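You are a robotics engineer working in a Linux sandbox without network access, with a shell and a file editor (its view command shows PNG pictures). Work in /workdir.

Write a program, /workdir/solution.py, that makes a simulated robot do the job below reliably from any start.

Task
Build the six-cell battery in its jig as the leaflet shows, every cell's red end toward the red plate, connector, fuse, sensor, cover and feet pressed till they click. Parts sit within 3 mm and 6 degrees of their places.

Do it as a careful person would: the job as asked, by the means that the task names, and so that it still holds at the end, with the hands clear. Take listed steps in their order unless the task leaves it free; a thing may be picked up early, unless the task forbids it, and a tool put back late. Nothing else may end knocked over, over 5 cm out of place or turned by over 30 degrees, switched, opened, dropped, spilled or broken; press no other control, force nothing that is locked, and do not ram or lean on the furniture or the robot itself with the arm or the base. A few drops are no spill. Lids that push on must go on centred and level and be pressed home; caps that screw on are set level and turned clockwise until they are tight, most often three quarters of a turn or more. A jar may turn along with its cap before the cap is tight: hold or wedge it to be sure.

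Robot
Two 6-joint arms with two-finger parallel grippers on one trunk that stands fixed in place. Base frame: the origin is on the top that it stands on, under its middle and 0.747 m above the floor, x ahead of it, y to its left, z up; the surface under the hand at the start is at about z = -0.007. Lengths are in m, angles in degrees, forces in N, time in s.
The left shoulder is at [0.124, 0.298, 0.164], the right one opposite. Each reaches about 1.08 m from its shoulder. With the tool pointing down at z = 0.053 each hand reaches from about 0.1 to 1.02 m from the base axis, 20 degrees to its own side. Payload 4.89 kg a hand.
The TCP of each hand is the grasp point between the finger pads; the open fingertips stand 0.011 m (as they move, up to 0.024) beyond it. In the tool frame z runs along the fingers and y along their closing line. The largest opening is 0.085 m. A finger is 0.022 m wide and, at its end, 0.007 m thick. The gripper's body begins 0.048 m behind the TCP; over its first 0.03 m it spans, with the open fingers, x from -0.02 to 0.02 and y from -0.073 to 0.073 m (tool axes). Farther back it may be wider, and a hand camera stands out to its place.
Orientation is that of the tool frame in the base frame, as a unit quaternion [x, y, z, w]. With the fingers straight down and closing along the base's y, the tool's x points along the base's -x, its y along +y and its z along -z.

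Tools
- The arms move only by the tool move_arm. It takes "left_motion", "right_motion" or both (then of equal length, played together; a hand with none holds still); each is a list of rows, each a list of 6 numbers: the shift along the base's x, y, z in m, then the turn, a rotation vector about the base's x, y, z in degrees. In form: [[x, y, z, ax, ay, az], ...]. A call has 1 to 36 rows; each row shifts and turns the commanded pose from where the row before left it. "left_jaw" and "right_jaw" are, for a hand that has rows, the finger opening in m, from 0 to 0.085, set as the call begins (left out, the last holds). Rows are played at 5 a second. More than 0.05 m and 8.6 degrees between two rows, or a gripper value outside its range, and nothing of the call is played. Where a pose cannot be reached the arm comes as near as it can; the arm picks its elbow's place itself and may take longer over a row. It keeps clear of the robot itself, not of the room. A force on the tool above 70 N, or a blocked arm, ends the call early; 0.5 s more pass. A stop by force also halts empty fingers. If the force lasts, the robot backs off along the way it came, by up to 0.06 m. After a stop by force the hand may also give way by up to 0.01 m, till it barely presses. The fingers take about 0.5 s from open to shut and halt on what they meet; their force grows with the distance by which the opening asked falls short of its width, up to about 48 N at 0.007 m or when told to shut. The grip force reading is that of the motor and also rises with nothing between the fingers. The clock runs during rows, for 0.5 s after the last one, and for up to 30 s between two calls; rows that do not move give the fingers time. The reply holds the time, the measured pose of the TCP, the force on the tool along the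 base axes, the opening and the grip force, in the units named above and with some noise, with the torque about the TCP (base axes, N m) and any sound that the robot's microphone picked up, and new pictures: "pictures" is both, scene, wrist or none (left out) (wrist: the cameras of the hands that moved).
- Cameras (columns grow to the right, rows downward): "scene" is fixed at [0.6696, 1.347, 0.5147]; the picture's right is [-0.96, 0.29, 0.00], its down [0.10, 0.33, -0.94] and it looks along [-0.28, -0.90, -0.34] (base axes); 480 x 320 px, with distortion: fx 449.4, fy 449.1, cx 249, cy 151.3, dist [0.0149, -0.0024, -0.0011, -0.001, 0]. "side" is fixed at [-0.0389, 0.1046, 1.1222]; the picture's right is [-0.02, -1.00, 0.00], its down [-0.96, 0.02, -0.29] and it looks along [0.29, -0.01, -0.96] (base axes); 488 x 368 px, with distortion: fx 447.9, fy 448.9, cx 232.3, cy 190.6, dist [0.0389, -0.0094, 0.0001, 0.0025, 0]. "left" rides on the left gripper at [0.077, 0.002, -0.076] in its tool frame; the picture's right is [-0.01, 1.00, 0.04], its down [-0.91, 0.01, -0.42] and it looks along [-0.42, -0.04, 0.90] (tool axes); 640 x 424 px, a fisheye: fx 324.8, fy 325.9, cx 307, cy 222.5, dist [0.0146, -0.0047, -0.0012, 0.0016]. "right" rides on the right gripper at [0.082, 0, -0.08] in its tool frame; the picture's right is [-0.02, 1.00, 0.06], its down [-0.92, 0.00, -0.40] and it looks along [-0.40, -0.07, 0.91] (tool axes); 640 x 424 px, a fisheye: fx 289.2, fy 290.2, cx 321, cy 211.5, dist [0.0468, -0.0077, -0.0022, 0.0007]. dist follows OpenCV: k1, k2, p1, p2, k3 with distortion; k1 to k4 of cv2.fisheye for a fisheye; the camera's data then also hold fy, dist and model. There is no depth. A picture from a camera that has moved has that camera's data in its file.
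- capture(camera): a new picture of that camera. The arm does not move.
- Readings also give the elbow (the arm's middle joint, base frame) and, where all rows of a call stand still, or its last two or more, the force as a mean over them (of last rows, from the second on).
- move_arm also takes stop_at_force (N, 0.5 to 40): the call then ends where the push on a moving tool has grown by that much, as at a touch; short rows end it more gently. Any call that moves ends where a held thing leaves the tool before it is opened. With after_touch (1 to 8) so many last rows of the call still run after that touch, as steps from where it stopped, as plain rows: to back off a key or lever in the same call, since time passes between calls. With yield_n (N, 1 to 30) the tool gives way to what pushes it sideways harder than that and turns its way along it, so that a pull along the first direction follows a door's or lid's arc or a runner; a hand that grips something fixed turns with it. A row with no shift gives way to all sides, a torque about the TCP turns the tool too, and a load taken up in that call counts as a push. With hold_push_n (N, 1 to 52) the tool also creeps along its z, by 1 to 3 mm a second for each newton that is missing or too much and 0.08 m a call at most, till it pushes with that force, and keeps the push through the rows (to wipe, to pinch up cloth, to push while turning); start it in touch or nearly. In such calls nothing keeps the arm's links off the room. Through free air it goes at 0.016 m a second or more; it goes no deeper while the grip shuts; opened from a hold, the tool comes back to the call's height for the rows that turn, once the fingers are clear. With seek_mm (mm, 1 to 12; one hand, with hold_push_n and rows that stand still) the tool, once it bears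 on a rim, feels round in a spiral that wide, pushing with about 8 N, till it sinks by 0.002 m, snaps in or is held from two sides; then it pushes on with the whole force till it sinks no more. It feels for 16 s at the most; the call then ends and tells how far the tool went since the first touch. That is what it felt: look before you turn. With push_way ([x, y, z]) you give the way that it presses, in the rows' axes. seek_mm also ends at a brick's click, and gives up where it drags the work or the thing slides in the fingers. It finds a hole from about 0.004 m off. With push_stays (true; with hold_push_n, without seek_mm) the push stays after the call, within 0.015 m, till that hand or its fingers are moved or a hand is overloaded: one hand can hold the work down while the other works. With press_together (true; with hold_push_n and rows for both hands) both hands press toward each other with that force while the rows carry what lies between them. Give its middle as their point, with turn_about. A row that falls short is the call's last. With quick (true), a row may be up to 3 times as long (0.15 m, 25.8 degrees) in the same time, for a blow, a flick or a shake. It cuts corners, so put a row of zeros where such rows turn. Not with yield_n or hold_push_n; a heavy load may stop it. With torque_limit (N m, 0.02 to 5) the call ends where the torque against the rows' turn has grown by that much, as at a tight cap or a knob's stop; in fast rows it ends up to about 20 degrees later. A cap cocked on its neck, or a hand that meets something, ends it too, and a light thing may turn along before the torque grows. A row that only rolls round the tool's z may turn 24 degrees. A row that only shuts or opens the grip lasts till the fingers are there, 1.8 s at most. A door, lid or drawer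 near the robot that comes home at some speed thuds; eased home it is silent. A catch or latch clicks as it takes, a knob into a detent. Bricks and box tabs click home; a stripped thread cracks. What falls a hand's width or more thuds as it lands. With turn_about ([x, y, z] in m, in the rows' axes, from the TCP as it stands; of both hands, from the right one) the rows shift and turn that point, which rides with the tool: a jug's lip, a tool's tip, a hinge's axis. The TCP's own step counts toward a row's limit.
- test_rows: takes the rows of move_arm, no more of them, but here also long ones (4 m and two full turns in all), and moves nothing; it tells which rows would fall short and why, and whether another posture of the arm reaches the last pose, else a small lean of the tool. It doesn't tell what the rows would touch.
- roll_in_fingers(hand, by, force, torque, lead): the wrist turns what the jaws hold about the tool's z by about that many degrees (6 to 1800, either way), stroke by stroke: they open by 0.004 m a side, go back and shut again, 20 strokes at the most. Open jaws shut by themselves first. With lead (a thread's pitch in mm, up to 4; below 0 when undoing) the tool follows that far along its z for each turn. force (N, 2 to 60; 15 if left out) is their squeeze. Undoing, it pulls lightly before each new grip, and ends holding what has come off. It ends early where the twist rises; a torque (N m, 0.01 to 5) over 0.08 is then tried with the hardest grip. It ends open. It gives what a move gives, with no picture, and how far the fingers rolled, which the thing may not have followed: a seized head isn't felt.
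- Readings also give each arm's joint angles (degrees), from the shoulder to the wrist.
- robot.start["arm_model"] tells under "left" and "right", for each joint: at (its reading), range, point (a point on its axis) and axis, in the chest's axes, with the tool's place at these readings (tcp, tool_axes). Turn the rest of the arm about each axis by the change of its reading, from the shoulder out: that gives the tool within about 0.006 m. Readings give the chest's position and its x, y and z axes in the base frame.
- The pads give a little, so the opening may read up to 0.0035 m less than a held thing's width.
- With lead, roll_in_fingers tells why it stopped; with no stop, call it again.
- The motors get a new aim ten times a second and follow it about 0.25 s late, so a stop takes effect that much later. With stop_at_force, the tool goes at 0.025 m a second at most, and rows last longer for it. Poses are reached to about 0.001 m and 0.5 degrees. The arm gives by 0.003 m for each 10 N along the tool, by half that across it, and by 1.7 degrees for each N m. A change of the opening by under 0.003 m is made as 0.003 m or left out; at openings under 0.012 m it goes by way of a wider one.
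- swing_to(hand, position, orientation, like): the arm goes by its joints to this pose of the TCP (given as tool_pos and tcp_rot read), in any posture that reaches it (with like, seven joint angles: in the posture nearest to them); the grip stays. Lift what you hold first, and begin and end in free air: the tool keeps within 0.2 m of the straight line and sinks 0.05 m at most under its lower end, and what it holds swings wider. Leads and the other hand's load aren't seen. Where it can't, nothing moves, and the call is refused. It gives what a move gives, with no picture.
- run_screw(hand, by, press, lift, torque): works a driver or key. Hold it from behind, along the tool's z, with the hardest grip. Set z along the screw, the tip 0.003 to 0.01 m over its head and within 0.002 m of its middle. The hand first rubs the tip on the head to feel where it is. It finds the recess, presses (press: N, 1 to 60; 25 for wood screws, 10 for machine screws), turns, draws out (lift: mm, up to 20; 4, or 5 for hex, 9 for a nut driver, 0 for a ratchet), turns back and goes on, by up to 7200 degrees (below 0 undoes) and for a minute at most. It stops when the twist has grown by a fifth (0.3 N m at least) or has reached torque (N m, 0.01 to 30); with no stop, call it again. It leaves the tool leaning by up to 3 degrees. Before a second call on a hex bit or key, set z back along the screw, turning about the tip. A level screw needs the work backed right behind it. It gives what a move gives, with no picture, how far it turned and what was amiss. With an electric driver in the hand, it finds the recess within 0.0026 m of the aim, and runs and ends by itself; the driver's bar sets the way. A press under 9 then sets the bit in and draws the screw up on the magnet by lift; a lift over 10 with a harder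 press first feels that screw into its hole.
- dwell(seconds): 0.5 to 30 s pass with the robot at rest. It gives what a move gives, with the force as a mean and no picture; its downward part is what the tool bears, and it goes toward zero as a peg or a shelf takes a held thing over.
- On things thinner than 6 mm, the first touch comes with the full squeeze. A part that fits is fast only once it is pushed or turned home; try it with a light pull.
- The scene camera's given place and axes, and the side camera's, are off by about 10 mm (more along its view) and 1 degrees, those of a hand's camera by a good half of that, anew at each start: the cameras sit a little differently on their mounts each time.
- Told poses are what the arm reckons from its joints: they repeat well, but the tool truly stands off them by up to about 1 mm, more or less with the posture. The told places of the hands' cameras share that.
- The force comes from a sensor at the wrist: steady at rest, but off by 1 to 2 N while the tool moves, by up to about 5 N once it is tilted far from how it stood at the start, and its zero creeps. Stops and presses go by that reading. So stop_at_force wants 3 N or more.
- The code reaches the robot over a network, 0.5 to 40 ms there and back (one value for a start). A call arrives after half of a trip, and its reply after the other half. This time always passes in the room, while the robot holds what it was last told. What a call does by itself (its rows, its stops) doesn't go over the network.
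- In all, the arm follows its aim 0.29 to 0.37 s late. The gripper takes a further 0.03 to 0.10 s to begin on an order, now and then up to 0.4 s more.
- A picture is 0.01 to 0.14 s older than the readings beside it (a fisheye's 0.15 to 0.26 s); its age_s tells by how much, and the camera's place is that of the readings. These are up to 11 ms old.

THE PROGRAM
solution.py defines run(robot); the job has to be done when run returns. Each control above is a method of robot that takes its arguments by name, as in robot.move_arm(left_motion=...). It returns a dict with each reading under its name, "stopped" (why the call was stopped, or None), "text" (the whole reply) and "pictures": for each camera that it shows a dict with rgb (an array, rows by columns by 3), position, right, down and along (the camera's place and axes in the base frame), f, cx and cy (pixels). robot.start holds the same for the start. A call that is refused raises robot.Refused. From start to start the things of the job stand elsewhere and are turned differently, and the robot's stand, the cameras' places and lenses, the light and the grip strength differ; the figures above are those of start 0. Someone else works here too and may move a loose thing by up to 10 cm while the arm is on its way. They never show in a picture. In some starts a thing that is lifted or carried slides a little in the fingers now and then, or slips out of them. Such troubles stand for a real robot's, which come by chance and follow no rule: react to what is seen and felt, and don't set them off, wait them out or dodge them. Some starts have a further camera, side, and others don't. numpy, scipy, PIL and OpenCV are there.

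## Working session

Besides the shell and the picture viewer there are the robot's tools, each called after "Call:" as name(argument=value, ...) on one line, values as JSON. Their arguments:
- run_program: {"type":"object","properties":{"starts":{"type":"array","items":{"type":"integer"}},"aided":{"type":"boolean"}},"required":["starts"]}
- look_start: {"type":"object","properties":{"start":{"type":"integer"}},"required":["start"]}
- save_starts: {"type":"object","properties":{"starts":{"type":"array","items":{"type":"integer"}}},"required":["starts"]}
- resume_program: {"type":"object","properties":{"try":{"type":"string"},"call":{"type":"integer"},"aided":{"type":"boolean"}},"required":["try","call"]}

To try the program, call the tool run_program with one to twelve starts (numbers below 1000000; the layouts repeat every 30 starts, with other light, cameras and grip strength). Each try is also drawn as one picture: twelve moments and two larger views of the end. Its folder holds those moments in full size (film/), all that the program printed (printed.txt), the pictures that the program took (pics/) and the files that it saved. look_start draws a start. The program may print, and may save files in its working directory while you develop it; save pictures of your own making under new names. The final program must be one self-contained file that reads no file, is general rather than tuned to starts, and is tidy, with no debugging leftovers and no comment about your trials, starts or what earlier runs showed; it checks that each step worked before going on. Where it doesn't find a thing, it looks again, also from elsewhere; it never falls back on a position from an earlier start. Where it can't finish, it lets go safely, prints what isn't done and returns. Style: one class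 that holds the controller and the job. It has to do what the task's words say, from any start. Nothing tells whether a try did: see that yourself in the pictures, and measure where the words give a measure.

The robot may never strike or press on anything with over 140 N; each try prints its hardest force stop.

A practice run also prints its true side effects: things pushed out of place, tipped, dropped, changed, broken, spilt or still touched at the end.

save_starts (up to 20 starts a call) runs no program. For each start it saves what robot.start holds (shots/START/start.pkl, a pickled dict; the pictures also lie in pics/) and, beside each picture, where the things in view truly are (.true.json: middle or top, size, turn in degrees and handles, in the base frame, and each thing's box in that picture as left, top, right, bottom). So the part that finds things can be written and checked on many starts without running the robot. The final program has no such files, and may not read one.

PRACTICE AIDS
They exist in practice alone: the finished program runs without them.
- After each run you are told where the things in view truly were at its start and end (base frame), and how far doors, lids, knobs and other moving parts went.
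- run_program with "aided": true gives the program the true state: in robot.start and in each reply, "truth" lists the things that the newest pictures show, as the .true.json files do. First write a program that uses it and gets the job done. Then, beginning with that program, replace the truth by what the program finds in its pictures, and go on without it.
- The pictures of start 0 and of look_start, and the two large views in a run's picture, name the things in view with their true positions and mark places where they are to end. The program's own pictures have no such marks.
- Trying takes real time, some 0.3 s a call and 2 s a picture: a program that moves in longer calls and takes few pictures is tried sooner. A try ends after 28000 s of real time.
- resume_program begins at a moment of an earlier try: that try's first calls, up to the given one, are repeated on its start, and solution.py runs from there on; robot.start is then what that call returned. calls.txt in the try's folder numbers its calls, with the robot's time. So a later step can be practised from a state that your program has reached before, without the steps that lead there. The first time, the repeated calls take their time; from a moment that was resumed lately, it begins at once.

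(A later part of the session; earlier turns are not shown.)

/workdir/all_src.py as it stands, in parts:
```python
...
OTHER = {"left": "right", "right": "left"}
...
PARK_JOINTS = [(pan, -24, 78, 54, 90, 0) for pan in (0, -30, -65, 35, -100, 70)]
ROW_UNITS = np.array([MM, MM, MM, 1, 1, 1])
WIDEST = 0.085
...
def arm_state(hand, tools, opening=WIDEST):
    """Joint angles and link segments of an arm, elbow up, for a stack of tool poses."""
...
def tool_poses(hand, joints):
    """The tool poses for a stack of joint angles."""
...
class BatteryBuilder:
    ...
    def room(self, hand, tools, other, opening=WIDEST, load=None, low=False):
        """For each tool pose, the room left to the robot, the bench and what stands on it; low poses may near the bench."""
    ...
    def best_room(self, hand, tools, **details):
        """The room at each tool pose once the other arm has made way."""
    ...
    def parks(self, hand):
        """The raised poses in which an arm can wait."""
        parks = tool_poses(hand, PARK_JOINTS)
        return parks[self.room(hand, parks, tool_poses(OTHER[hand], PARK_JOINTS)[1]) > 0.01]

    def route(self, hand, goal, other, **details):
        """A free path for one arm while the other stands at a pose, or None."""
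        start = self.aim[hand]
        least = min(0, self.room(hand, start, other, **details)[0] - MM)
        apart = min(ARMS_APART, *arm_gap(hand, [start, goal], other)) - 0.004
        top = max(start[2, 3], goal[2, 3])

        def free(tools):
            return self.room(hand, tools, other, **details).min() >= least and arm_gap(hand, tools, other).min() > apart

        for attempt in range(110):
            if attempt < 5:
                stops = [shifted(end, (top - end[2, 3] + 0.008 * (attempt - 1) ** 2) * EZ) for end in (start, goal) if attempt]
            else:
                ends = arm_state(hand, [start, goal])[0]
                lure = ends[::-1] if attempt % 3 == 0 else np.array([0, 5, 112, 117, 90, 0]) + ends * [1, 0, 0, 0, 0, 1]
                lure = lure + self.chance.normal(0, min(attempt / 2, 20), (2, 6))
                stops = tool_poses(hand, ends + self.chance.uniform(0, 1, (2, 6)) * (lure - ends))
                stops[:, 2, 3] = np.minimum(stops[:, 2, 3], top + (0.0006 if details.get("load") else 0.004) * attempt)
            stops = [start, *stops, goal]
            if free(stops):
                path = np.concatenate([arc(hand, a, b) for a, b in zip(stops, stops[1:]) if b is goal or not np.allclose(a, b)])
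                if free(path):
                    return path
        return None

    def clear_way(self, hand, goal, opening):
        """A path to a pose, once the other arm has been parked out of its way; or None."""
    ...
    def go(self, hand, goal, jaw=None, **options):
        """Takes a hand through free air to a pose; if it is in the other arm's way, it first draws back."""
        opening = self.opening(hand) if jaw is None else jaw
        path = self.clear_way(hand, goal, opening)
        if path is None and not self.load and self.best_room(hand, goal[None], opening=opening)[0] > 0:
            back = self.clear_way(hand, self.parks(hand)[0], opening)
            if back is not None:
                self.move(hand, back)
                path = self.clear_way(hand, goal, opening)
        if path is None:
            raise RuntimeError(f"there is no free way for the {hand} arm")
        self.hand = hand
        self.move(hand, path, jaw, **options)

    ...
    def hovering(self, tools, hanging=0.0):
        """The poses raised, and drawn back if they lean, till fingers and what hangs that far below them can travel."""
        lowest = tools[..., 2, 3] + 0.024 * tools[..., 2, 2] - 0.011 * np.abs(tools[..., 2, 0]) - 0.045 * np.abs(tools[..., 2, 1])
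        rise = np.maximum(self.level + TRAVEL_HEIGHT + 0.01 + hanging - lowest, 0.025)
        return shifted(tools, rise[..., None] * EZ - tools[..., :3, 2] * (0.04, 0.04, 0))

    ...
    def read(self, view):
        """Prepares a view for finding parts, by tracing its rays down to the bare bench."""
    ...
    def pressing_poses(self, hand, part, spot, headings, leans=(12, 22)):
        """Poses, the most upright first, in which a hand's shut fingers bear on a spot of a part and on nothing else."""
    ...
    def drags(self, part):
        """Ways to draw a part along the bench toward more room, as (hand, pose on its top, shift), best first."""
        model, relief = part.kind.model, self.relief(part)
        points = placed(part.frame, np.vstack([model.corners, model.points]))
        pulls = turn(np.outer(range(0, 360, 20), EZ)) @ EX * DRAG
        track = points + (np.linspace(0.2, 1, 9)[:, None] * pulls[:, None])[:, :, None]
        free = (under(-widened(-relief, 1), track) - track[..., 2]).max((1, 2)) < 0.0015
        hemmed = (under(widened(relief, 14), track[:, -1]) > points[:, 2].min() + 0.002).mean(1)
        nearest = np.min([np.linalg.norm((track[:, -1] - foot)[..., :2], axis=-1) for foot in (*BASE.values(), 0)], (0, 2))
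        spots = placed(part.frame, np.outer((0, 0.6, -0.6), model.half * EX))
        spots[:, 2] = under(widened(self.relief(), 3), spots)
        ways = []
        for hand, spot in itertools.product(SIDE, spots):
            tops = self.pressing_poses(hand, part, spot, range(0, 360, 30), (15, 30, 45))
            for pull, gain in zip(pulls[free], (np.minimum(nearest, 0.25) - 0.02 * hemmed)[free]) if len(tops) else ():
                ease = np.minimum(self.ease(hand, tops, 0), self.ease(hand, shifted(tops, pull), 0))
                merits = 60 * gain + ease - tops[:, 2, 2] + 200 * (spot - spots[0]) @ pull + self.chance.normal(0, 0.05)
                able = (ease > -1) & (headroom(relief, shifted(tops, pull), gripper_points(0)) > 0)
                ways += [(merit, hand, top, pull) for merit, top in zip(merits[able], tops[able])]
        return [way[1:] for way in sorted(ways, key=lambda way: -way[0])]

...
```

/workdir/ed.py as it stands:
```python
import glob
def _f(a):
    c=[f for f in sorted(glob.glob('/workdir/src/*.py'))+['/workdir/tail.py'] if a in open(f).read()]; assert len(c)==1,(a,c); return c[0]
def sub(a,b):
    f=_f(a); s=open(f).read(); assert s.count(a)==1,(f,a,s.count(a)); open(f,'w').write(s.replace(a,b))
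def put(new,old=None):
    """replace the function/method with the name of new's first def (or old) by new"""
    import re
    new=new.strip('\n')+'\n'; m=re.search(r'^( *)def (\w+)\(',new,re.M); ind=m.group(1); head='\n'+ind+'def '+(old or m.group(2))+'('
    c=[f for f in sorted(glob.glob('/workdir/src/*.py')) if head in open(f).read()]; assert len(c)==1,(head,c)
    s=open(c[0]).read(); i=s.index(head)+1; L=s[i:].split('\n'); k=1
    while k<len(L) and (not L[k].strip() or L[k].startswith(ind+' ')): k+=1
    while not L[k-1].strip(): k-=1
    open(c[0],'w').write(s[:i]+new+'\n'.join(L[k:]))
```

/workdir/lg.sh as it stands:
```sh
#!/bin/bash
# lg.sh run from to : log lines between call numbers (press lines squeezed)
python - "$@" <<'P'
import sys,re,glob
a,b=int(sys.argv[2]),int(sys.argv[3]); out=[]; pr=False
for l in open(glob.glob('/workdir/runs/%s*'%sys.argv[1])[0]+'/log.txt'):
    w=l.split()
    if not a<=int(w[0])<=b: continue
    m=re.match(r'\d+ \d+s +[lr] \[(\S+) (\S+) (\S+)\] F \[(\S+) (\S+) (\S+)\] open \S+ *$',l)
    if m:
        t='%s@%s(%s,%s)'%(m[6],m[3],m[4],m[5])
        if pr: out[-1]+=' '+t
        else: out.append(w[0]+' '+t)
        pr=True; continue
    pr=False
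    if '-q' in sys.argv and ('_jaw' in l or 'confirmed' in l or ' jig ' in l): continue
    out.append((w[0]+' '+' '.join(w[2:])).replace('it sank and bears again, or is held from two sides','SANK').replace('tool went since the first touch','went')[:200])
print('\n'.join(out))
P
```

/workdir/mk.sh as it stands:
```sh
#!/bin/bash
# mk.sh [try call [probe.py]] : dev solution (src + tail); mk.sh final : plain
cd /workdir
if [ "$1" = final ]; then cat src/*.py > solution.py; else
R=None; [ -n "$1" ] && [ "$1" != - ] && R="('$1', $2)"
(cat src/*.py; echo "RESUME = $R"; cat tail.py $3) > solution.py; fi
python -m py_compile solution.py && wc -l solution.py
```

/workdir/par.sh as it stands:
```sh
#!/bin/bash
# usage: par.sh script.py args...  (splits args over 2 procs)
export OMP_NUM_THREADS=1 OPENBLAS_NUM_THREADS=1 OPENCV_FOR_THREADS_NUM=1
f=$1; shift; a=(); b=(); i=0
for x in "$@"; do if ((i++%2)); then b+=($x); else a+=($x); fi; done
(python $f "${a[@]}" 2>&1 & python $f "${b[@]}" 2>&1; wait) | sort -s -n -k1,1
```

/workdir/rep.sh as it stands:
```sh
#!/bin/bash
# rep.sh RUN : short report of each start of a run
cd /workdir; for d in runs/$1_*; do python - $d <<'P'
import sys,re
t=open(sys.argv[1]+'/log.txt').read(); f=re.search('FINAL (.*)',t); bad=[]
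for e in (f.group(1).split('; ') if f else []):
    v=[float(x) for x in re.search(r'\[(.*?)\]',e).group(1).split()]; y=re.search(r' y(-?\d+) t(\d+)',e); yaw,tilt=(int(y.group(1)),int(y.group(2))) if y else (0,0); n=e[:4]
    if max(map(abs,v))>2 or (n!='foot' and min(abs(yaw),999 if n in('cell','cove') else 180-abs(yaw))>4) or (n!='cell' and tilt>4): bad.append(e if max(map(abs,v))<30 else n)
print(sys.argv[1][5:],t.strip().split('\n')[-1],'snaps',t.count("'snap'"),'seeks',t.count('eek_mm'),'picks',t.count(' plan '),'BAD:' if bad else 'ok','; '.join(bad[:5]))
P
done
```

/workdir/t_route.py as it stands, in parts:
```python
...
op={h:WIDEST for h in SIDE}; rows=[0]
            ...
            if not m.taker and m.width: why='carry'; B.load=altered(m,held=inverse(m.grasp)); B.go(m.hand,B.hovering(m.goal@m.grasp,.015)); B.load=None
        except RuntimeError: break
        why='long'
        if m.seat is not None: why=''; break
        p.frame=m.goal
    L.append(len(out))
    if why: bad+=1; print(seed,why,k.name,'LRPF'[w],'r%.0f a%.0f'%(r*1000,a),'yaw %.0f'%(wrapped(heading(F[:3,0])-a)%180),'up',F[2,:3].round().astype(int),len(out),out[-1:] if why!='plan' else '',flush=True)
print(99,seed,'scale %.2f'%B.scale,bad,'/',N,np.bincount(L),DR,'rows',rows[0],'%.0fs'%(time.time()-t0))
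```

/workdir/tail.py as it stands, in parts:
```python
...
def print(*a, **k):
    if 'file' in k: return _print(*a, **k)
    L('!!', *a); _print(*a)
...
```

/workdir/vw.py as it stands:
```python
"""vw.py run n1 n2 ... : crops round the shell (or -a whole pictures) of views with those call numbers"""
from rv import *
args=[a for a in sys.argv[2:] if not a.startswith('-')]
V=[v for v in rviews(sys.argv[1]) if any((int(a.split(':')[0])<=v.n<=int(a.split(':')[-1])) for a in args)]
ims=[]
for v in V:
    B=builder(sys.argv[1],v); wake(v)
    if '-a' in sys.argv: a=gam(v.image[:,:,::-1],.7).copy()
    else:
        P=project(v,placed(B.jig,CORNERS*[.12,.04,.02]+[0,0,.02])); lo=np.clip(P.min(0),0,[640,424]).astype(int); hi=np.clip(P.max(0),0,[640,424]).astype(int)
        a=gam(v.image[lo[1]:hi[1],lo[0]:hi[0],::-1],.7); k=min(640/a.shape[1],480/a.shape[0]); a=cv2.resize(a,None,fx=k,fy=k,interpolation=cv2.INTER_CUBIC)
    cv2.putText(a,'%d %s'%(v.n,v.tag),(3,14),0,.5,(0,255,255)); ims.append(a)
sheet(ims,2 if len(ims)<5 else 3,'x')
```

```bash
cd /workdir && python - <<'E'
s=open('t_route.py').read()
s=s.replace("        except RuntimeError: break\n","""        except RuntimeError:
            if why in('carry','hover'):
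                h=m.hand; g=hv if why=='hover' else B.hovering(m.goal@m.grasp,.015); o=OTHER[h]; kw=dict(opening=op[h] if why=='carry' else m.opening,load=B.load)
                print(seed,'  J',arm_state(h,[B.aim[h],g])[0].round().tolist(),'other',arm_state(o,B.aim[o])[0].round(),'room start %.0f'%(1000*B.room(h,B.aim[h],B.aim[o],**kw)[0]),[(round(1000*B.room(h,g,pk,**kw)[0]),B.route(o,pk,B.aim[h]) is not None,B.route(h,g,pk,**kw) is not None) for pk in [B.aim[o],*B.parks(o)]])
            break
""")
open('t_route.py','w').write(s)
E
time RM=.17 K=56 F=1 NOLOOK=1 timeout 575 ./par.sh t_route.py 1 2 | grep -v " plan "
```

```text
1   J [[83.0, 35.0, 79.0, 85.0, 98.0, 165.0], [67.0, 67.0, 29.0, 51.0, 134.0, -33.0]] other [[-100.  -24.   78.   54.   90.   -0.]] room start 24 [(-73, True, False), (24, False, True), (24, False, True), (-53, False, False), (24, False, True), (-73, True, False), (24, False, True)]
1 carry fuse P r133 a75 yaw 115 up [0 1 0] 1 ['r seat None w 17/29 tilt 30>60 tip [-0.  2.  1.] m 1.40']
1   J [[75.0, 30.0, 95.0, 140.0, 86.0, -17.0], [66.0, 50.0, 54.0, 91.0, 99.0, 145.0]] other [[-100.  -24.   78.   54.   90.   -0.]] room start 18 [(-75, True, False), (21, False, True), (-33, False, True), (-74, False, False), (21, False, True), (-75, True, False), (21, False, True)]
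1 carry foot L r114 a-77 yaw 170 up [0 0 1] 1 ['r seat 0 w 15/27 tilt 15>15 tip [-6.  0. -2.] m 2.48']
1   J [[78.0, 30.0, 91.0, 121.0, 90.0, 21.0], [62.0, 39.0, 75.0, 114.0, 90.0, 140.0]] other [[-100.  -24.   78.   54.   90.    0.]] room start 16 [(-28, True, False), (16, False, True), (-30, False, True), (-50, False, False), (16, False, True), (-28, True, False), (16, False, True)]
1 carry foot F r250 a75 yaw 162 up [0 0 1] 1 ['r seat 0 w 15/27 tilt 0>0 tip [0. 0. 1.] m 2.90']
2   J [[0.0, -24.0, 78.0, 54.0, 90.0, 0.0], [83.0, 29.0, 99.0, 140.0, 98.0, 31.0]] other [[ -0. -24.  78.  54.  90.  -0.]] room start 184 [(-104, True, False), (-104, True, False), (-45, True, False), (22, True, True), (-81, True, False), (-2, True, False)]
2 hover link plate F r269 a-78 yaw 27 up [0 0 1] 1 ['l seat 0 w 5/17 tilt 15>15 tip [-2.  0.  1.] m 2.72']
99 2 scale 0.96 5 / 56 [ 0 23 20 13] ['sens', 'conn', 'foot', 'conn', 'sens'] rows 4245 136s
99 1 scale 1.08 5 / 56 [ 0 26 12 15  3] ['foot', 'sens', 'foot'] rows 4697 167s
real	2m54.997s
user	5m12.963s
sys	0m3.050s
```

```bash
cd /workdir && python - <<'E'
from ed import *
sub("""        if path is None and not self.load and self.best_room(hand, goal[None], opening=opening)[0] > 0:
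            back = self.clear_way(hand, self.parks(hand)[0], opening)
""","""        if path is None and self.best_room(hand, goal[None], opening=opening)[0] > 0:
            low = tool_poses(hand, EASY_JOINTS + arm_state(hand, goal)[0] * [0.2, 0, 0, 0, 0, 1])[0]
            low[2, 3] = self.level + 0.12
            back = self.clear_way(hand, low if self.load else self.parks(hand)[0], opening)
""")
sub("np.array([0, 5, 112, 117, 90, 0]) + ends","EASY_JOINTS + ends")
sub("ROW_UNITS = np","EASY_JOINTS = np.array([0, 5, 112, 117, 90, 0])\nROW_UNITS = np")
E
python - <<'E'
from dev import *
print(tool_poses('left',[EASY_JOINTS]))
E
time RM=.2 K=56 F=1 NOLOOK=1 timeout 575 ./par.sh t_route.py 1 3;  RM=.2 K=56 F=1 NOLOOK=1 timeout 300 ./par.sh t_route.py 4 5
```

```text
[[[-1.   -0.    0.    0.55]
  [-0.    1.   -0.    0.29]
  [ 0.   -0.   -1.    0.17]
  [ 0.    0.    0.    1.  ]]]
1 long link plate L r152 a-13 yaw 1 up [ 0  0 -1] 6 ['r seat None w 5/17 tilt 0>0 tip [ 0.  0. -0.] m 2.98']
99 3 scale 1.07 0 / 56 [ 0 23 17 16] [] rows 4752 145s
99 1 scale 1.08 1 / 56 [ 0 21 13 20  1  0  1] ['sens'] rows 4889 177s
4 draggo board F r275 a-81 yaw 18 up [0 1 0] 1 ['NONE']
4 plan foot L r104 a28 yaw 129 up [-1  0  0] 1 
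5 long link plate R r169 a-29 yaw 112 up [ 0  0 -1] 6 ['r seat None w 5/17 tilt 0>0 tip [-0.  0.  1.] m 3.03']
5 long link plate R r129 a-73 yaw 25 up [ 0  0 -1] 6 ['r seat None w 5/17 tilt 0>0 tip [-0.  0.  2.] m 3.03']
5 long link plate L r114 a-17 yaw 94 up [ 0  0 -1] 6 ['l seat None w 5/17 tilt 0>0 tip [-0.  0.  1.] m 3.08']
5 long link plate L r122 a-62 yaw 49 up [ 0  0 -1] 6 ['l seat None w 5/17 tilt 0>0 tip [-0.  0.  1.] m 3.08']
5 plan fuse L r97 a-56 yaw 74 up [ 0  0 -1] 1 
99 4 scale 1.00 2 / 56 [ 0 25 20  9  2] ['boar', 'foot'] rows 3616 124s
99 5 scale 0.93 5 / 56 [ 0 24 14 13  0  0  5] ['link', 'link', 'link', 'fuse'] rows 4455 255s
real	3m4.877s
user	5m33.240s
sys	0m1.874s
```

```bash
cd /workdir && python - <<'E'
from ed import *
sub("""            tops = self.pressing_poses(hand, part, spot, range(0, 360, 30), (15, 30, 45))
""","""            tops, whim = self.pressing_poses(hand, part, spot, range(0, 360, 30), (15, 30, 45)), self.chance.normal(0, 0.15)
""")
sub(" @ pull + self.chance.normal(0, 0.05)"," @ pull + whim")
E
cp -r src old/src_019; ./mk.sh
```

```text
2084 solution.py
```

Call:
run_program(starts=[52,54,56,57,58,59,69], aided=true)

```text
start 52: the program ran to its end; ended at 1849 s after 1480 calls; force stops 0; side effects: none; picture: runs/019_start52/film.png
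truly, at the start (base frame, m): battery shell middle [0.488, 0.394, 0.014], turned 162.0 degrees; minus plate middle [0.611, 0.254, 0.007], turned 78.0 degrees; link plate middle [0.311, 0.492, 0.013], turned 15.0 degrees; link plate middle [0.331, 0.311, 0.013], turned -167.0 degrees; plus plate middle [0.175, 0.297, 0.007], turned -59.0 degrees; battery cell middle [0.284, -0.448, 0.011], turned -131.0 degrees; battery cell middle [0.34, -0.232, 0.015], turned -71.0 degrees; battery cell middle [0.054, -0.178, 0.008], turned 56.0 degrees; battery cell middle [0.229, -0.338, 0.015], turned 178.0 degrees; battery cell middle [0.266, -0.255, 0.015], turned 91.0 degrees; battery cell middle [0.379, -0.418, 0.015], turned 81.0 degrees; protection board middle [0.485, -0.321, 0.012], turned -33.0 degrees; battery connector middle [0.345, -0.344, 0.01], turned 12.0 degrees; thermal fuse middle [0.439, -0.105, 0.002], turned 139.0 degrees; heat sensor middle [0.389, -0.35, 0.009], turned 96.0 degrees; battery cover middle [0.453, 0.182, 0.01], turned -102.0 degrees
truly, at the end (base frame, m): battery shell middle [0.333, 0.041, 0.019], turned -98.0 degrees; minus plate middle [0.342, 0.155, 0.021], turned 83.0 degrees; link plate middle [0.322, 0.003, 0.021], turned 83.0 degrees; link plate middle [0.332, 0.08, 0.021], turned 82.0 degrees; plus plate middle [0.312, -0.072, 0.021], turned 82.0 degrees; battery cell middle [0.325, 0.119, 0.022], turned -97.0 degrees; battery cell middle [0.305, -0.033, 0.022], turned -97.0 degrees; battery cell middle [0.349, 0.115, 0.022], turned -97.0 degrees; battery cell middle [0.328, -0.036, 0.022], turned -98.0 degrees; battery cell middle [0.339, 0.04, 0.022], turned -98.0 degrees; battery cell middle [0.315, 0.043, 0.022], turned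 -97.0 degrees; protection board middle [0.362, 0.085, 0.022], turned -98.0 degrees; battery connector middle [0.353, 0.018, 0.024], turned 83.0 degrees; thermal fuse middle [0.349, -0.014, 0.022], turned -97.0 degrees; heat sensor middle [0.346, -0.037, 0.022], turned -97.0 degrees; battery cover middle [0.333, 0.041, 0.029], turned -98.0 degrees
shell: the left arm stopped short: stopped in row 23 (left hand): the held thing left the tool; the commanded pose is now the measured one
shell: no shell was found
shell: the right arm stopped short: stopped in row 2 (right hand): the held thing left the tool; the commanded pose is now the measured one
minus plate: the minus plate wasn't where it had been seen
minus plate: the minus plate wasn't where it had been seen
minus plate: the minus plate wasn't where it had been seen
link plate: the left arm stopped short: stopped in row 2 (left hand): the held thing left the tool; the commanded pose is now the measured one
board: the right arm stopped short: stopped in row 2 (right hand): the held thing left the tool; the commanded pose is now the measured one
sensor: the right arm stopped short: stopped in row 17 (right hand): the held thing left the tool; the commanded pose is now the measured one
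The battery is built.

start 54: the program ran to its end; ended at 1427 s after 1191 calls; force stops 0; side effects: none; picture: runs/019_start54/film.png
truly, at the start (base frame, m): battery shell middle [0.339, 0.244, 0.009], turned -82.0 degrees; minus plate middle [0.174, -0.154, 0.002], turned 30.0 degrees; link plate middle [0.095, 0.285, -0.004], turned 154.0 degrees; link plate middle [0.175, 0.156, 0.008], turned 48.0 degrees; plus plate middle [-0.003, 0.142, 0.002], turned -107.0 degrees; battery cell middle [0.242, -0.249, 0.003], turned -9.0 degrees; battery cell middle [0.367, -0.031, 0.003], turned 158.0 degrees; battery cell middle [0.237, -0.374, 0.009], turned -94.0 degrees; battery cell middle [0.4, -0.178, 0.003], turned 9.0 degrees; battery cell middle [0.338, -0.243, 0.003], turned 175.0 degrees; battery cell middle [0.373, -0.618, 0.003], turned 85.0 degrees; protection board middle [0.56, -0.387, 0.003], turned 180.0 degrees; battery connector middle [0.294, -0.333, 0.005], turned 39.0 degrees; thermal fuse middle [0.367, -0.538, 0.004], turned -158.0 degrees; heat sensor middle [0.213, -0.457, -0.002], turned -6.0 degrees; battery cover middle [0.238, 0.213, 0.006], turned 108.0 degrees
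truly, at the end (base frame, m): battery shell middle [0.277, -0.094, 0.013], turned -79.0 degrees; minus plate middle [0.252, 0.009, 0.015], turned -79.0 degrees; link plate middle [0.279, -0.13, 0.015], turned 101.0 degrees; link plate middle [0.265, -0.061, 0.015], turned -79.0 degrees; plus plate middle [0.292, -0.2, 0.015], turned 101.0 degrees; battery cell middle [0.296, -0.163, 0.016], turned -79.0 degrees; battery cell middle [0.283, -0.093, 0.016], turned -79.0 degrees; battery cell middle [0.269, -0.024, 0.016], turned -79.0 degrees; battery cell middle [0.275, -0.168, 0.016], turned -79.0 degrees; battery cell middle [0.248, -0.028, 0.016], turned -79.0 degrees; battery cell middle [0.261, -0.097, 0.016], turned -79.0 degrees; protection board middle [0.29, -0.047, 0.015], turned 101.0 degrees; battery connector middle [0.302, -0.108, 0.017], turned 101.0 degrees; thermal fuse middle [0.308, -0.137, 0.016], turned 101.0 degrees; battery cover middle [0.277, -0.094, 0.022], turned -79.0 degrees; rubber foot middle [0.316, -0.181, 0.029], turned 25.0 degrees
connector: the right arm stopped short: stopped in row 10 (right hand): the held thing left the tool; the commanded pose is now the measured one
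The battery is built.

start 56: the program ran to its end; ended at 1305 s after 1145 calls; force stops 0; side effects: none; picture: runs/019_start56/film.png
truly, at the start (base frame, m): battery shell middle [0.512, 0.34, 0.014], turned -88.0 degrees; minus plate middle [0.431, 0.054, 0.007], turned 177.0 degrees; link plate middle [0.263, 0.18, 0.012], turned -103.0 degrees; link plate middle [0.448, -0.016, 0.007], turned 71.0 degrees; plus plate middle [0.325, 0.393, 0.013], turned 97.0 degrees; battery cell middle [0.153, -0.095, 0.008], turned -179.0 degrees; battery cell middle [0.083, -0.193, 0.008], turned 9.0 degrees; battery cell middle [0.287, -0.543, 0.008], turned 152.0 degrees; battery cell middle [0.46, -0.14, 0.008], turned 108.0 degrees; battery cell middle [0.327, -0.267, 0.013], turned -114.0 degrees; battery cell middle [0.219, -0.444, 0.013], turned -111.0 degrees; protection board middle [0.187, -0.329, 0.002], turned 90.0 degrees; battery connector middle [0.317, -0.354, 0.008], turned 93.0 degrees; thermal fuse middle [0.53, -0.349, 0.003], turned 10.0 degrees; heat sensor middle [0.451, -0.541, 0.003], turned 153.0 degrees; battery cover middle [0.418, 0.262, 0.011], turned 90.0 degrees
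truly, at the end (base frame, m): battery shell middle [0.333, -0.03, 0.017], turned -98.0 degrees; minus plate middle [0.342, 0.069, 0.019], turned 82.0 degrees; link plate middle [0.333, 0.003, 0.019], turned 82.0 degrees; link plate middle [0.323, -0.063, 0.019], turned -98.0 degrees; plus plate middle [0.314, -0.129, 0.019], turned 82.0 degrees; battery cell middle [0.318, -0.028, 0.02], turned -98.0 degrees; battery cell middle [0.338, -0.031, 0.02], turned -98.0 degrees; battery cell middle [0.329, -0.097, 0.02], turned -98.0 degrees; battery cell middle [0.309, -0.095, 0.02], turned -98.0 degrees; battery cell middle [0.327, 0.038, 0.02], turned -98.0 degrees; battery cell middle [0.348, 0.035, 0.02], turned -98.0 degrees; protection board middle [0.359, 0.007, 0.02], turned 82.0 degrees; battery connector middle [0.35, -0.05, 0.021], turned 82.0 degrees; thermal fuse middle [0.347, -0.078, 0.019], turned 82.0 degrees; heat sensor middle [0.344, -0.098, 0.02], turned 81.0 degrees; battery cover middle [0.333, -0.03, 0.026], turned -98.0 degrees
cell: the fingers didn't close on the cell
cell: the cell wasn't where it had been seen
The battery is built.

start 57: the program ran to its end; ended at 1423 s after 1155 calls; force stops 0; side effects: none; picture: runs/019_start57/film.png
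truly, at the start (base frame, m): battery shell middle [0.477, 0.207, 0.006], turned -105.0 degrees; minus plate middle [0.219, 0.285, -0.001], turned -169.0 degrees; link plate middle [0.234, 0.449, -0.001], turned -15.0 degrees; link plate middle [0.292, 0.276, 0.005], turned 139.0 degrees; plus plate middle [0.388, 0.483, 0.003], turned -10.0 degrees; battery cell middle [0.108, -0.016, 0.0], turned -92.0 degrees; battery cell middle [0.412, 0.092, 0.0], turned 124.0 degrees; battery cell middle [0.285, -0.406, 0.006], turned 174.0 degrees; battery cell middle [0.148, -0.281, 0.006], turned 83.0 degrees; battery cell middle [0.358, -0.059, 0.0], turned 74.0 degrees; battery cell middle [0.406, -0.428, 0.004], turned 4.0 degrees; protection board middle [0.431, -0.278, 0.005], turned 158.0 degrees; battery connector middle [0.177, -0.006, -0.006], turned -109.0 degrees; thermal fuse middle [0.19, -0.379, 0.001], turned 27.0 degrees; heat sensor middle [0.166, -0.1, -0.006], turned 155.0 degrees; battery cover middle [0.376, 0.329, 0.003], turned 75.0 degrees
truly, at the end (base frame, m): battery shell middle [0.302, 0.023, 0.011], turned -101.0 degrees; minus plate middle [0.317, 0.134, 0.013], turned -100.0 degrees; link plate middle [0.303, 0.061, 0.013], turned 79.0 degrees; plus plate middle [0.277, -0.085, 0.013], turned 79.0 degrees; battery cell middle [0.321, 0.096, 0.013], turned -101.0 degrees; battery cell middle [0.308, 0.022, 0.013], turned -100.0 degrees; battery cell middle [0.286, 0.026, 0.013], turned -101.0 degrees; battery cell middle [0.299, 0.099, 0.013], turned -101.0 degrees; battery cell middle [0.294, -0.051, 0.013], turned -101.0 degrees; battery cell middle [0.272, -0.047, 0.013], turned -101.0 degrees; protection board middle [0.333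, 0.064, 0.013], turned 79.0 degrees; battery connector middle [0.321, 0.001, 0.015], turned 79.0 degrees; thermal fuse middle [0.315, -0.03, 0.013], turned 79.0 degrees; heat sensor middle [0.311, -0.052, 0.013], turned -101.0 degrees; battery cover middle [0.302, 0.023, 0.02], turned -100.0 degrees; rubber foot middle [0.307, -0.076, 0.028], turned -133.0 degrees
link plate: there is no free way for the right arm
link plate: there is no free way for the right arm
The battery is built.

start 58: the program ran to its end; ended at 1160 s after 993 calls; force stops 0; side effects: none; picture: runs/019_start58/film.png
truly, at the start (base frame, m): battery shell middle [0.266, 0.373, 0.009], turned 103.0 degrees; minus plate middle [0.2, -0.075, 0.002], turned -10.0 degrees; link plate middle [0.212, 0.332, 0.008], turned -41.0 degrees; link plate middle [0.076, 0.159, 0.002], turned 107.0 degrees; plus plate middle [0.211, 0.274, 0.008], turned 54.0 degrees; battery cell middle [0.283, -0.284, 0.008], turned -84.0 degrees; battery cell middle [0.207, -0.339, 0.002], turned -72.0 degrees; battery cell middle [0.128, -0.047, 0.002], turned -88.0 degrees; battery cell middle [0.415, -0.48, 0.008], turned -131.0 degrees; battery cell middle [0.474, -0.078, 0.002], turned -91.0 degrees; battery cell middle [0.68, -0.296, 0.002], turned -23.0 degrees; protection board middle [0.466, -0.155, 0.002], turned 23.0 degrees; battery connector middle [0.415, -0.555, -0.003], turned 144.0 degrees; thermal fuse middle [0.363, -0.355, 0.003], turned -91.0 degrees; heat sensor middle [0.586, -0.465, -0.003], turned -128.0 degrees; battery cover middle [0.365, 0.299, 0.005], turned -77.0 degrees
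truly, at the end (base frame, m): battery shell middle [0.313, -0.048, 0.013], turned -79.0 degrees; minus plate middle [0.287, 0.055, 0.015], turned -79.0 degrees; link plate middle [0.314, -0.084, 0.015], turned -79.0 degrees; plus plate middle [0.328, -0.154, 0.015], turned -79.0 degrees; battery cell middle [0.283, 0.018, 0.015], turned -79.0 degrees; battery cell middle [0.304, 0.022, 0.015], turned -79.0 degrees; battery cell middle [0.297, -0.051, 0.015], turned -79.0 degrees; battery cell middle [0.333, -0.117, 0.015], turned -79.0 degrees; battery cell middle [0.311, -0.121, 0.015], turned -79.0 degrees; protection board middle [0.326, -0.001, 0.015], turned -79.0 degrees; battery connector middle [0.338, -0.062, 0.017], turned -79.0 degrees; thermal fuse middle [0.343, -0.091, 0.016], turned -79.0 degrees; heat sensor middle [0.348, -0.112, 0.015], turned -78.0 degrees; battery cover middle [0.313, -0.048, 0.021], turned -79.0 degrees; rubber foot middle [0.316, 0.047, 0.029], turned -70.0 degrees; rubber foot middle [0.352, -0.135, 0.029], turned 67.0 degrees
The battery is built.

start 59: the program ran to its end; ended at 2713 s after 2640 calls; force stops 2, the hardest at 85 N; side effects: none; picture: runs/019_start59/film.png
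truly, at the start (base frame, m): battery shell middle [0.322, 0.374, 0.01], turned -98.0 degrees; minus plate middle [0.229, 0.246, 0.009], turned -126.0 degrees; link plate middle [0.402, 0.407, 0.009], turned -178.0 degrees; link plate middle [0.337, 0.159, 0.003], turned 16.0 degrees; plus plate middle [0.562, 0.365, 0.003], turned -45.0 degrees; battery cell middle [0.376, 0.038, 0.004], turned -7.0 degrees; battery cell middle [0.159, 0.049, 0.004], turned -175.0 degrees; battery cell middle [0.185, -0.289, 0.01], turned 121.0 degrees; battery cell middle [0.4, -0.16, 0.01], turned 96.0 degrees; battery cell middle [0.079, -0.094, 0.004], turned -132.0 degrees; battery cell middle [0.402, -0.288, 0.004], turned 77.0 degrees; protection board middle [0.036, -0.274, 0.004], turned 31.0 degrees; battery connector middle [0.122, -0.057, -0.001], turned 90.0 degrees; thermal fuse middle [0.292, -0.23, 0.005], turned -173.0 degrees; heat sensor middle [0.259, -0.208, 0.005], turned 83.0 degrees; battery cover middle [0.488, 0.229, 0.005], turned -8.0 degrees
truly, at the end (base frame, m): battery shell middle [0.257, 0.049, 0.015], turned -96.0 degrees; minus plate middle [0.264, 0.158, 0.017], turned 84.0 degrees; link plate middle [0.247, 0.013, 0.017], turned 84.0 degrees; plus plate middle [0.239, -0.06, 0.017], turned -96.0 degrees; battery cell middle [0.232, -0.022, 0.017], turned -96.0 degrees; battery cell middle [0.24, 0.051, 0.017], turned -96.0 degrees; battery cell middle [0.27, 0.121, 0.017], turned -96.0 degrees; battery cell middle [0.248, 0.123, 0.017], turned -97.0 degrees; battery cell middle [0.262, 0.048, 0.017], turned -96.0 degrees; battery cell middle [0.254, -0.025, 0.017], turned -96.0 degrees; protection board middle [0.284, 0.091, 0.017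], turned -97.0 degrees; battery connector middle [0.277, 0.028, 0.019], turned -96.0 degrees; thermal fuse middle [0.273, -0.003, 0.017], turned -96.0 degrees; heat sensor middle [0.271, -0.026, 0.017], turned -96.0 degrees; battery cover middle [0.257, 0.049, 0.024], turned -96.0 degrees; rubber foot middle [0.289, 0.141, 0.031], turned -17.0 degrees
sensor: the fingers didn't close on the sensor
sensor: the sensor wasn't where it had been seen
foot: the foot wasn't where it had been seen
foot: the foot wasn't where it had been seen
foot: something lies where the foot was to go
foot: the foot wasn't where it had been seen
foot: the foot wasn't where it had been seen
foot: the foot wasn't where it had been seen
foot: the foot wasn't where it had been seen
foot: the foot wasn't where it had been seen
foot: the foot wasn't where it had been seen
foot: the foot wasn't where it had been seen
foot: the foot wasn't where it had been seen
foot: the foot wasn't where it had been seen
foot: the fingers didn't close on the foot
foot: the foot isn't home in its seat
foot: the foot isn't home in its seat
foot: the foot isn't home in its seat
foot: the foot isn't home in its seat
foot: the right arm can't go that way
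foot: the foot isn't home in its seat
foot: the left arm can't go that way
foot: the foot isn't home in its seat
foot: the foot isn't home in its seat
foot: the foot isn't home in its seat
foot: the foot isn't home in its seat
foot: the foot isn't home in its seat
Stopping: the foot couldn't be fitted
Not fitted: foot

start 69: the simulator could not run this start; take another
```

```bash
cd /workdir; ./rep.sh 019; grep -n "foot" runs/019_start59/log.txt | cut -c1-150 | head -70
```

```text
019_start52 1479 1848s done wall 1924 cpu 370 snaps 6 seeks 0 picks 28 ok 
019_start54 1190 1427s done wall 1478 cpu 210 snaps 6 seeks 0 picks 25 BAD: foot [1.6 0.1 14.6] y104 t0
019_start56 1144 1305s done wall 1379 cpu 179 snaps 6 seeks 0 picks 23 ok 
019_start57 1154 1423s done wall 1537 cpu 221 snaps 6 seeks 0 picks 25 ok 
019_start58 992 1160s done wall 1232 cpu 186 snaps 6 seeks 0 picks 21 ok 
019_start59 2639 2713s done wall 3091 cpu 376 snaps 5 seeks 0 picks 37 ok 
1:75 74s stock cover [487 229] 1.17; shell [322 374] 0.90; cell [376 37] 1.13; cell [400 -160] 1.11; cell [184 -289] 1.09; cell [158 49] 1.07; cell [7
3:81 109s stock cover [487 227] 1.13; shell [323 374] 0.77; cell [376 37] 1.17; cell [159 49] 1.16; cell [184 -290] 0.93; cell [78 -93] 1.01; cell [40
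253:957 1109s == foot [434.9 32.3 2.8] wall 1181
254:972 1125s stock foot [306 -109] 0.83 MISSING []
255:972 1125s !! foot: the foot wasn't where it had been seen
257:975 1129s == foot [306.9 -109.6 2.1] wall 1203
267:1003 1172s == foot [391.5 147.5 2.1] wall 1240
277:1032 1214s == foot [391.5 147.5 2.8] wall 1275
290:1076 1264s == foot [436 -37 2.8] wall 1323
291:1091 1280s stock foot [327 -75] 0.50 MISSING []
292:1091 1280s !! foot: the foot wasn't where it had been seen
294:1094 1285s == foot [327.6 -75.6 2.8] wall 1343
303:1123 1319s !! foot: something lies where the foot was to go
307:1133 1332s == foot [324.9 -73.9 2] wall 1387
308:1148 1349s stock foot [327 -75] 0.54 MISSING []
309:1148 1349s !! foot: the foot wasn't where it had been seen
311:1151 1352s == foot [327.1 -75.6 2.8] wall 1406
312:1166 1372s stock foot [326 -76] 0.62 MISSING []
313:1166 1372s !! foot: the foot wasn't where it had been seen
315:1169 1377s == foot [326.8 -76.1 2.1] wall 1429
316:1184 1392s stock foot [434 -121] 0.40 MISSING []
317:1184 1392s !! foot: the foot wasn't where it had been seen
319:1187 1397s == foot [434.3 -121.4 1.1] wall 1450
320:1202 1416s stock MISSING ['foot']
321:1202 1416s !! foot: the foot wasn't where it had been seen
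323:1247 1454s stock foot [604 -327] 0.25 MISSING []
324:1247 1454s == foot [604.4 -327.1 2.8] wall 1513
326:1263 1486s stock MISSING ['foot']
327:1263 1486s !! foot: the foot wasn't where it had been seen
329:1311 1526s stock foot [395 -283] 0.23 MISSING []
330:1311 1526s == foot [395.9 -283.1 2.6] wall 1586
331:1326 1551s stock MISSING ['foot']
332:1326 1551s !! foot: the foot wasn't where it had been seen
334:1371 1587s stock foot [411 -109] 0.22 MISSING []
335:1371 1587s == foot [411 -109.7 0.7] wall 1648
338:1398 1628s stock MISSING ['foot']
339:1398 1628s !! foot: the foot wasn't where it had been seen
341:1443 1666s stock foot [447 18] 0.16 MISSING []
342:1443 1666s == foot [447.9 18.1 1.1] wall 1726
343:1458 1694s stock MISSING ['foot']
344:1458 1694s !! foot: the foot wasn't where it had been seen
346:1503 1734s stock foot [425 -332] 0.16 MISSING []
347:1503 1734s == foot [425.5 -332.4 2.8] wall 1791
348:1522 1768s stock MISSING ['foot']
349:1522 1768s !! foot: the foot wasn't where it had been seen
351:1567 1807s stock foot [326 -75] 0.15 MISSING []
352:1567 1807s == foot [326.6 -76 2.8] wall 1860
359:1585 1839s !! foot: the fingers didn't close on the foot
361:1588 1842s == foot [327 -76.5 2.8] wall 1885
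397:1685 1917s !! foot: the foot isn't home in its seat
399:1688 1919s == foot [268 -50 29.7] wall 1994
436:1782 1994s !! foot: the foot isn't home in its seat
438:1791 2000s stock foot [-72 -114] 0.41 MISSING []
439:1791 2000s == foot [268 -50 29.7] wall 2122
478:1888 2082s !! foot: the foot isn't home in its seat
480:1897 2089s stock MISSING ['foot']
481:1897 2089s == foot [268 -50 29.7] wall 2257
516:1989 2167s !! foot: the foot isn't home in its seat
518:1998 2174s stock MISSING ['foot']
519:1998 2174s == foot [268 -50 29.7] wall 2381
527:2019 2204s !! foot: the right arm can't go that way
529:2022 2206s == foot [268 -50 29.7] wall 2412
565:2114 2278s !! foot: the foot isn't home in its seat
567:2123 2285s stock foot [-44 35] 0.61 MISSING []
568:2123 2285s == foot [268 -50 29.7] wall 2523
576:2142 2308s !! foot: the left arm can't go that way
578:2145 2311s == foot [268 -50 29.7] wall 2546
612:2235 2385s !! foot: the foot isn't home in its seat
614:2244 2392s stock foot [-60 -124] 0.57 MISSING []
615:2244 2392s == foot [268 -50 29.7] wall 2661
```

```bash
cd /workdir && ./lg.sh 019_start59 950 1170 | cut -c1-170; ./lg.sh 019_start59 1567 1790 | cut -c1-420; python vw.py 019_start59 1094:1150 -a
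```

```text
950 l _force 8 [256.2 48.2 41.4] F [-0 1 -2] open 59.6/53 TOUCH {'heard': 'snap'}
950 lower 2.0 err [-0.3 0 2]
953 l ft_jaw 0.0638 [256.2 48.4 41.5] F [-0 1 1] open 63.6/0
957 == foot [434.9 32.3 2.8] wall 1181
972 stock foot [306 -109] 0.83 MISSING []
972 !! foot: the foot wasn't where it had been seen
973 l ft_jaw 0.085 [362.6 -30.4 181.7] F [-1 0 -1] open 85.3/0
975 == foot [306.9 -109.6 2.1] wall 1203
984 examined up [-1 -0 0]
984 plan left seat None w 14/20 tilt 1>0 tip [4.9 0 -4] [391.5 147.5 2.1]
987 confirmed [0.4 0 0 0 -0 -0.5]
988 l ft_jaw 0.02 [310.7 -110.7 86.7] F [0 1 -1] open 20.4/0
992 lower None err [-0.1 -0.1 0.1]
993 l ft_jaw 0.006 [310.6 -109.9 21.7] F [-1 1 1] open 12.8/54
998 load [-0.3 -0 0.1 0 -0.1 -0] sup None
1000 lower -0.1 err [0.2 -0.1 -0.1]
1001 l ft_jaw 0.018 [388.1 145.3 21.7] F [-1 1 1] open 18.5/0
1003 == foot [391.5 147.5 2.1] wall 1240
1012 examined up [-1 0 -0]
1012 plan left seat None w 14/26 tilt 30>60 tip [-0.2 -0 2.4] [391.5 147.5 2.8]
1016 confirmed [0.4 0.2 0 0 -0 0.2]
1017 l ft_jaw 0.026 [421.4 164.5 88] F [-1 1 0] open 26.0/0
1021 lower None err [-0 0.1 0.6]
1022 l ft_jaw 0.006 [404.7 155.1 24] F [-2 2 5] open 12.8/54
1027 load [0 -0 -0 0 0.5 0] sup None
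1029 lower -0.5 err [0.2 -0.1 -0.5]
1030 l ft_jaw 0.018 [380.9 128.6 17.2] F [-3 -0 -1] open 18.5/0
1032 == foot [391.5 147.5 2.8] wall 1275
1041 examined up [-0 -0 1]
1041 plan left seat 0 w 14/26 tilt 0>0 tip [0 0 1.6] [288.8 140.3 29.7]
1045 confirmed [0.4 -0.8 0 0 0 0.1]
1046 l ft_jaw 0.026 [391.7 147.9 86.2] F [-1 0 1] open 26.5/0
1050 lower None err [0.1 0.7 0.5]
1051 l ft_jaw 0.006 [392.3 147.8 29.2] F [-1 1 1] open 12.8/54
1059 load [-0 -0 -0.1 0 -0.4 0] sup None
1059 jig [-0.1 0 0.4 0 -0.1 0] shell [-0.7 -0.6 0.2]
1063 lower 2.6 err [0.8 0.5 2.6]
1067 15@58.4(-0,4)
1069 l [288.8 140.4 57.5] F [0 7 17] open 14.1/54 {'heard': 'snap'}
1072 l ft_jaw 0.018 [289.5 140.3 56.6] F [-1 0 1] open 18.1/0
1076 == foot [436 -37 2.8] wall 1323
1091 stock foot [327 -75] 0.50 MISSING []
1091 !! foot: the foot wasn't where it had been seen
1092 l ft_jaw 0.085 [508.4 25.3 181.6] F [-1 2 1] open 85.3/0
1094 == foot [327.6 -75.6 2.8] wall 1343
1103 examined up [-1 -0 0]
1103 plan left seat None w 14/26 tilt 45>45 tip [-1.6 0 1.6] [391.5 147.5 2.8]
1106 confirmed [-1.2 1 -0 -0 -0 0.4]
1107 l ft_jaw 0.026 [357.8 -109.8 86.5] F [-2 1 -1] open 26.0/0
1111 lower -1.5 err [0.2 -0.2 -1.5]
1114 l ft_jaw 0.006 [337.6 -87.9 20.4] F [-1 1 -0] open 13.2/32
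1119 load [-0.1 -0 4.6 0 0.3 -0] sup None
1121 lower 7.0 err [-0.7 0.4 7]
1123 !! foot: something lies where the foot was to go
1128 load [-5.6 -0 -0.5 0 0 -0] sup None
1130 lower None err [0.3 -0.1 -3.5]
1131 l ft_jaw 0.018 [337 -87 23.9] F [-1 1 -0] open 18.1/0
1133 == foot [324.9 -73.9 2] wall 1387
1148 stock foot [327 -75] 0.54 MISSING []
1148 !! foot: the foot wasn't where it had been seen
1149 l ft_jaw 0.085 [272.4 -120.6 192.1] F [-1 1 0] open 85.3/0
1151 == foot [327.1 -75.6 2.8] wall 1406
1166 stock foot [326 -76] 0.62 MISSING []
1166 !! foot: the foot wasn't where it had been seen
1167 l ft_jaw 0.085 [382.9 -119.3 192.6] F [-1 1 0] open 85.3/0
1169 == foot [326.8 -76.1 2.1] wall 1429
1567 stock foot [326 -75] 0.15 MISSING []
1567 == foot [326.6 -76 2.8] wall 1860
1576 examined up [-0 -0 1]
1576 plan right seat 1 w 14/26 tilt 0>0 tip [0 0 1.6] [267.5 -50 29.7]
1579 confirmed [-0 -0.6 0 0 0 0.1]
1580 r ht_jaw 0.026 [326.9 -76 85] F [-0 2 -1] open 26.0/0
1584 lower None err [-0.1 -0 0.4]
1585 r ht_jaw 0.006 [326.7 -76.5 28.8] F [0 2 -1] open 6.1/0
1585 !! foot: the fingers didn't close on the foot
1586 r ht_jaw 0.0121 [326.7 -76.5 28.8] F [0 2 -1] open 12.0/0
1588 == foot [327 -76.5 2.8] wall 1885
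1597 examined up [-0.1 0 1]
1597 plan right seat 1 w 14/26 tilt 4>0 tip [0 0 2.3] [267.5 -50 29.7]
1600 confirmed [-0 -0.2 0 -0 -0 -0.1]
1601 r ht_jaw 0.026 [323.8 -79.3 88.2] F [0 1 -1] open 26.5/0
1605 lower None err [0.2 -0 0.5]
1606 r ht_jaw 0.006 [325.8 -77.2 22.6] F [-1 2 -1] open 13.2/54
1614 load [-0.1 -0 -0.4 -0 0.1 0] sup None
1614 jig [-0.2 0.2 0.7 0 0.1 -0] shell [0 -0.5 0.1]
1618 lower 1.3 err [0.1 -0.1 1.3]
1622 12@57.9(-1,1) 17@57.7(0,0) 22@57.6(0,3) 27@57.6(-0,2) 29@57.5(-0,4) 34@57.5(1,3) 38@57.2(1,2) 43@57(-2,2) 45@57(1,3) 50@56.9(2,1) 53@56.8(0,2) 58@56.7(1,-0)
1647 r ht_jaw 0.018 [268.1 -49.2 56.5] F [0 1 -1] open 17.6/0
1653 lower 7.2 err [0.4 -0.4 7.2]
1657 9@69(-2,0) 17@68.7(-0,0) 22@68.6(-1,1) 24@68.5(-1,1) 29@68.5(2,2) 32@68.4(1,1) 36@68.3(1,2) 39@68.3(1,2) 45@68.2(-0,1) 49@68.2(-1,3) 52@68.2(1,2) 57@68.1(1,1)
1685 !! foot: the foot isn't home in its seat
1686 r ht_jaw 0.006 [268.4 -50.5 105.7] F [-0 1 -2] open 6.1/0
1688 == foot [268 -50 29.7] wall 1994
1697 examined up [-0 0 1]
1697 plan left seat 1 w 14/26 tilt 2>0 tip [0 0 1.6] [268 -50 29.7]
1703 confirmed [-0.3 -1.1 0 -0 -0 -0.1]
1704 l ft_jaw 0.026 [267.6 -50.1 86.9] F [-1 1 1] open 26.5/0
1708 lower None err [0.5 0.2 0.7]
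1709 l ft_jaw 0.006 [268 -50.4 57.2] F [-1 1 4] open 14.5/44
1711 9@57.3(0,2) 14@57.1(-2,3) 19@57.1(-2,2) 26@57(-2,3) 29@57(-2,4) 33@56.9(-1,3) 35@56.9(-2,1) 40@56.8(-1,1) 42@56.8(-1,4) 47@56.7(-2,3) 50@56.7(-2,3) 53@56.6(-2,1) 59@56.6(0,1) 61@56.5(-1,1) 66@56.5(-2,3)
1742 l ft_jaw 0.018 [268.1 -50.2 57.1] F [-2 1 1] open 18.1/0
1748 lower 8.3 err [0.4 -0.3 8.3]
1752 11@69.6(-1,2) 18@69.3(-2,2) 23@69.2(-0,2) 25@69.1(-1,2) 30@69.1(-0,2) 32@69(-1,0) 37@69(-2,1) 40@68.9(-2,1) 44@68.9(-1,1) 49@68.8(-2,2) 52@68.8(0,2) 55@68.9(-2,0) 59@68.9(-0,3)
1782 !! foot: the foot isn't home in its seat
1783 l ft_jaw 0.006 [268.1 -49.6 105.6] F [-2 2 0] open 6.1/0
```

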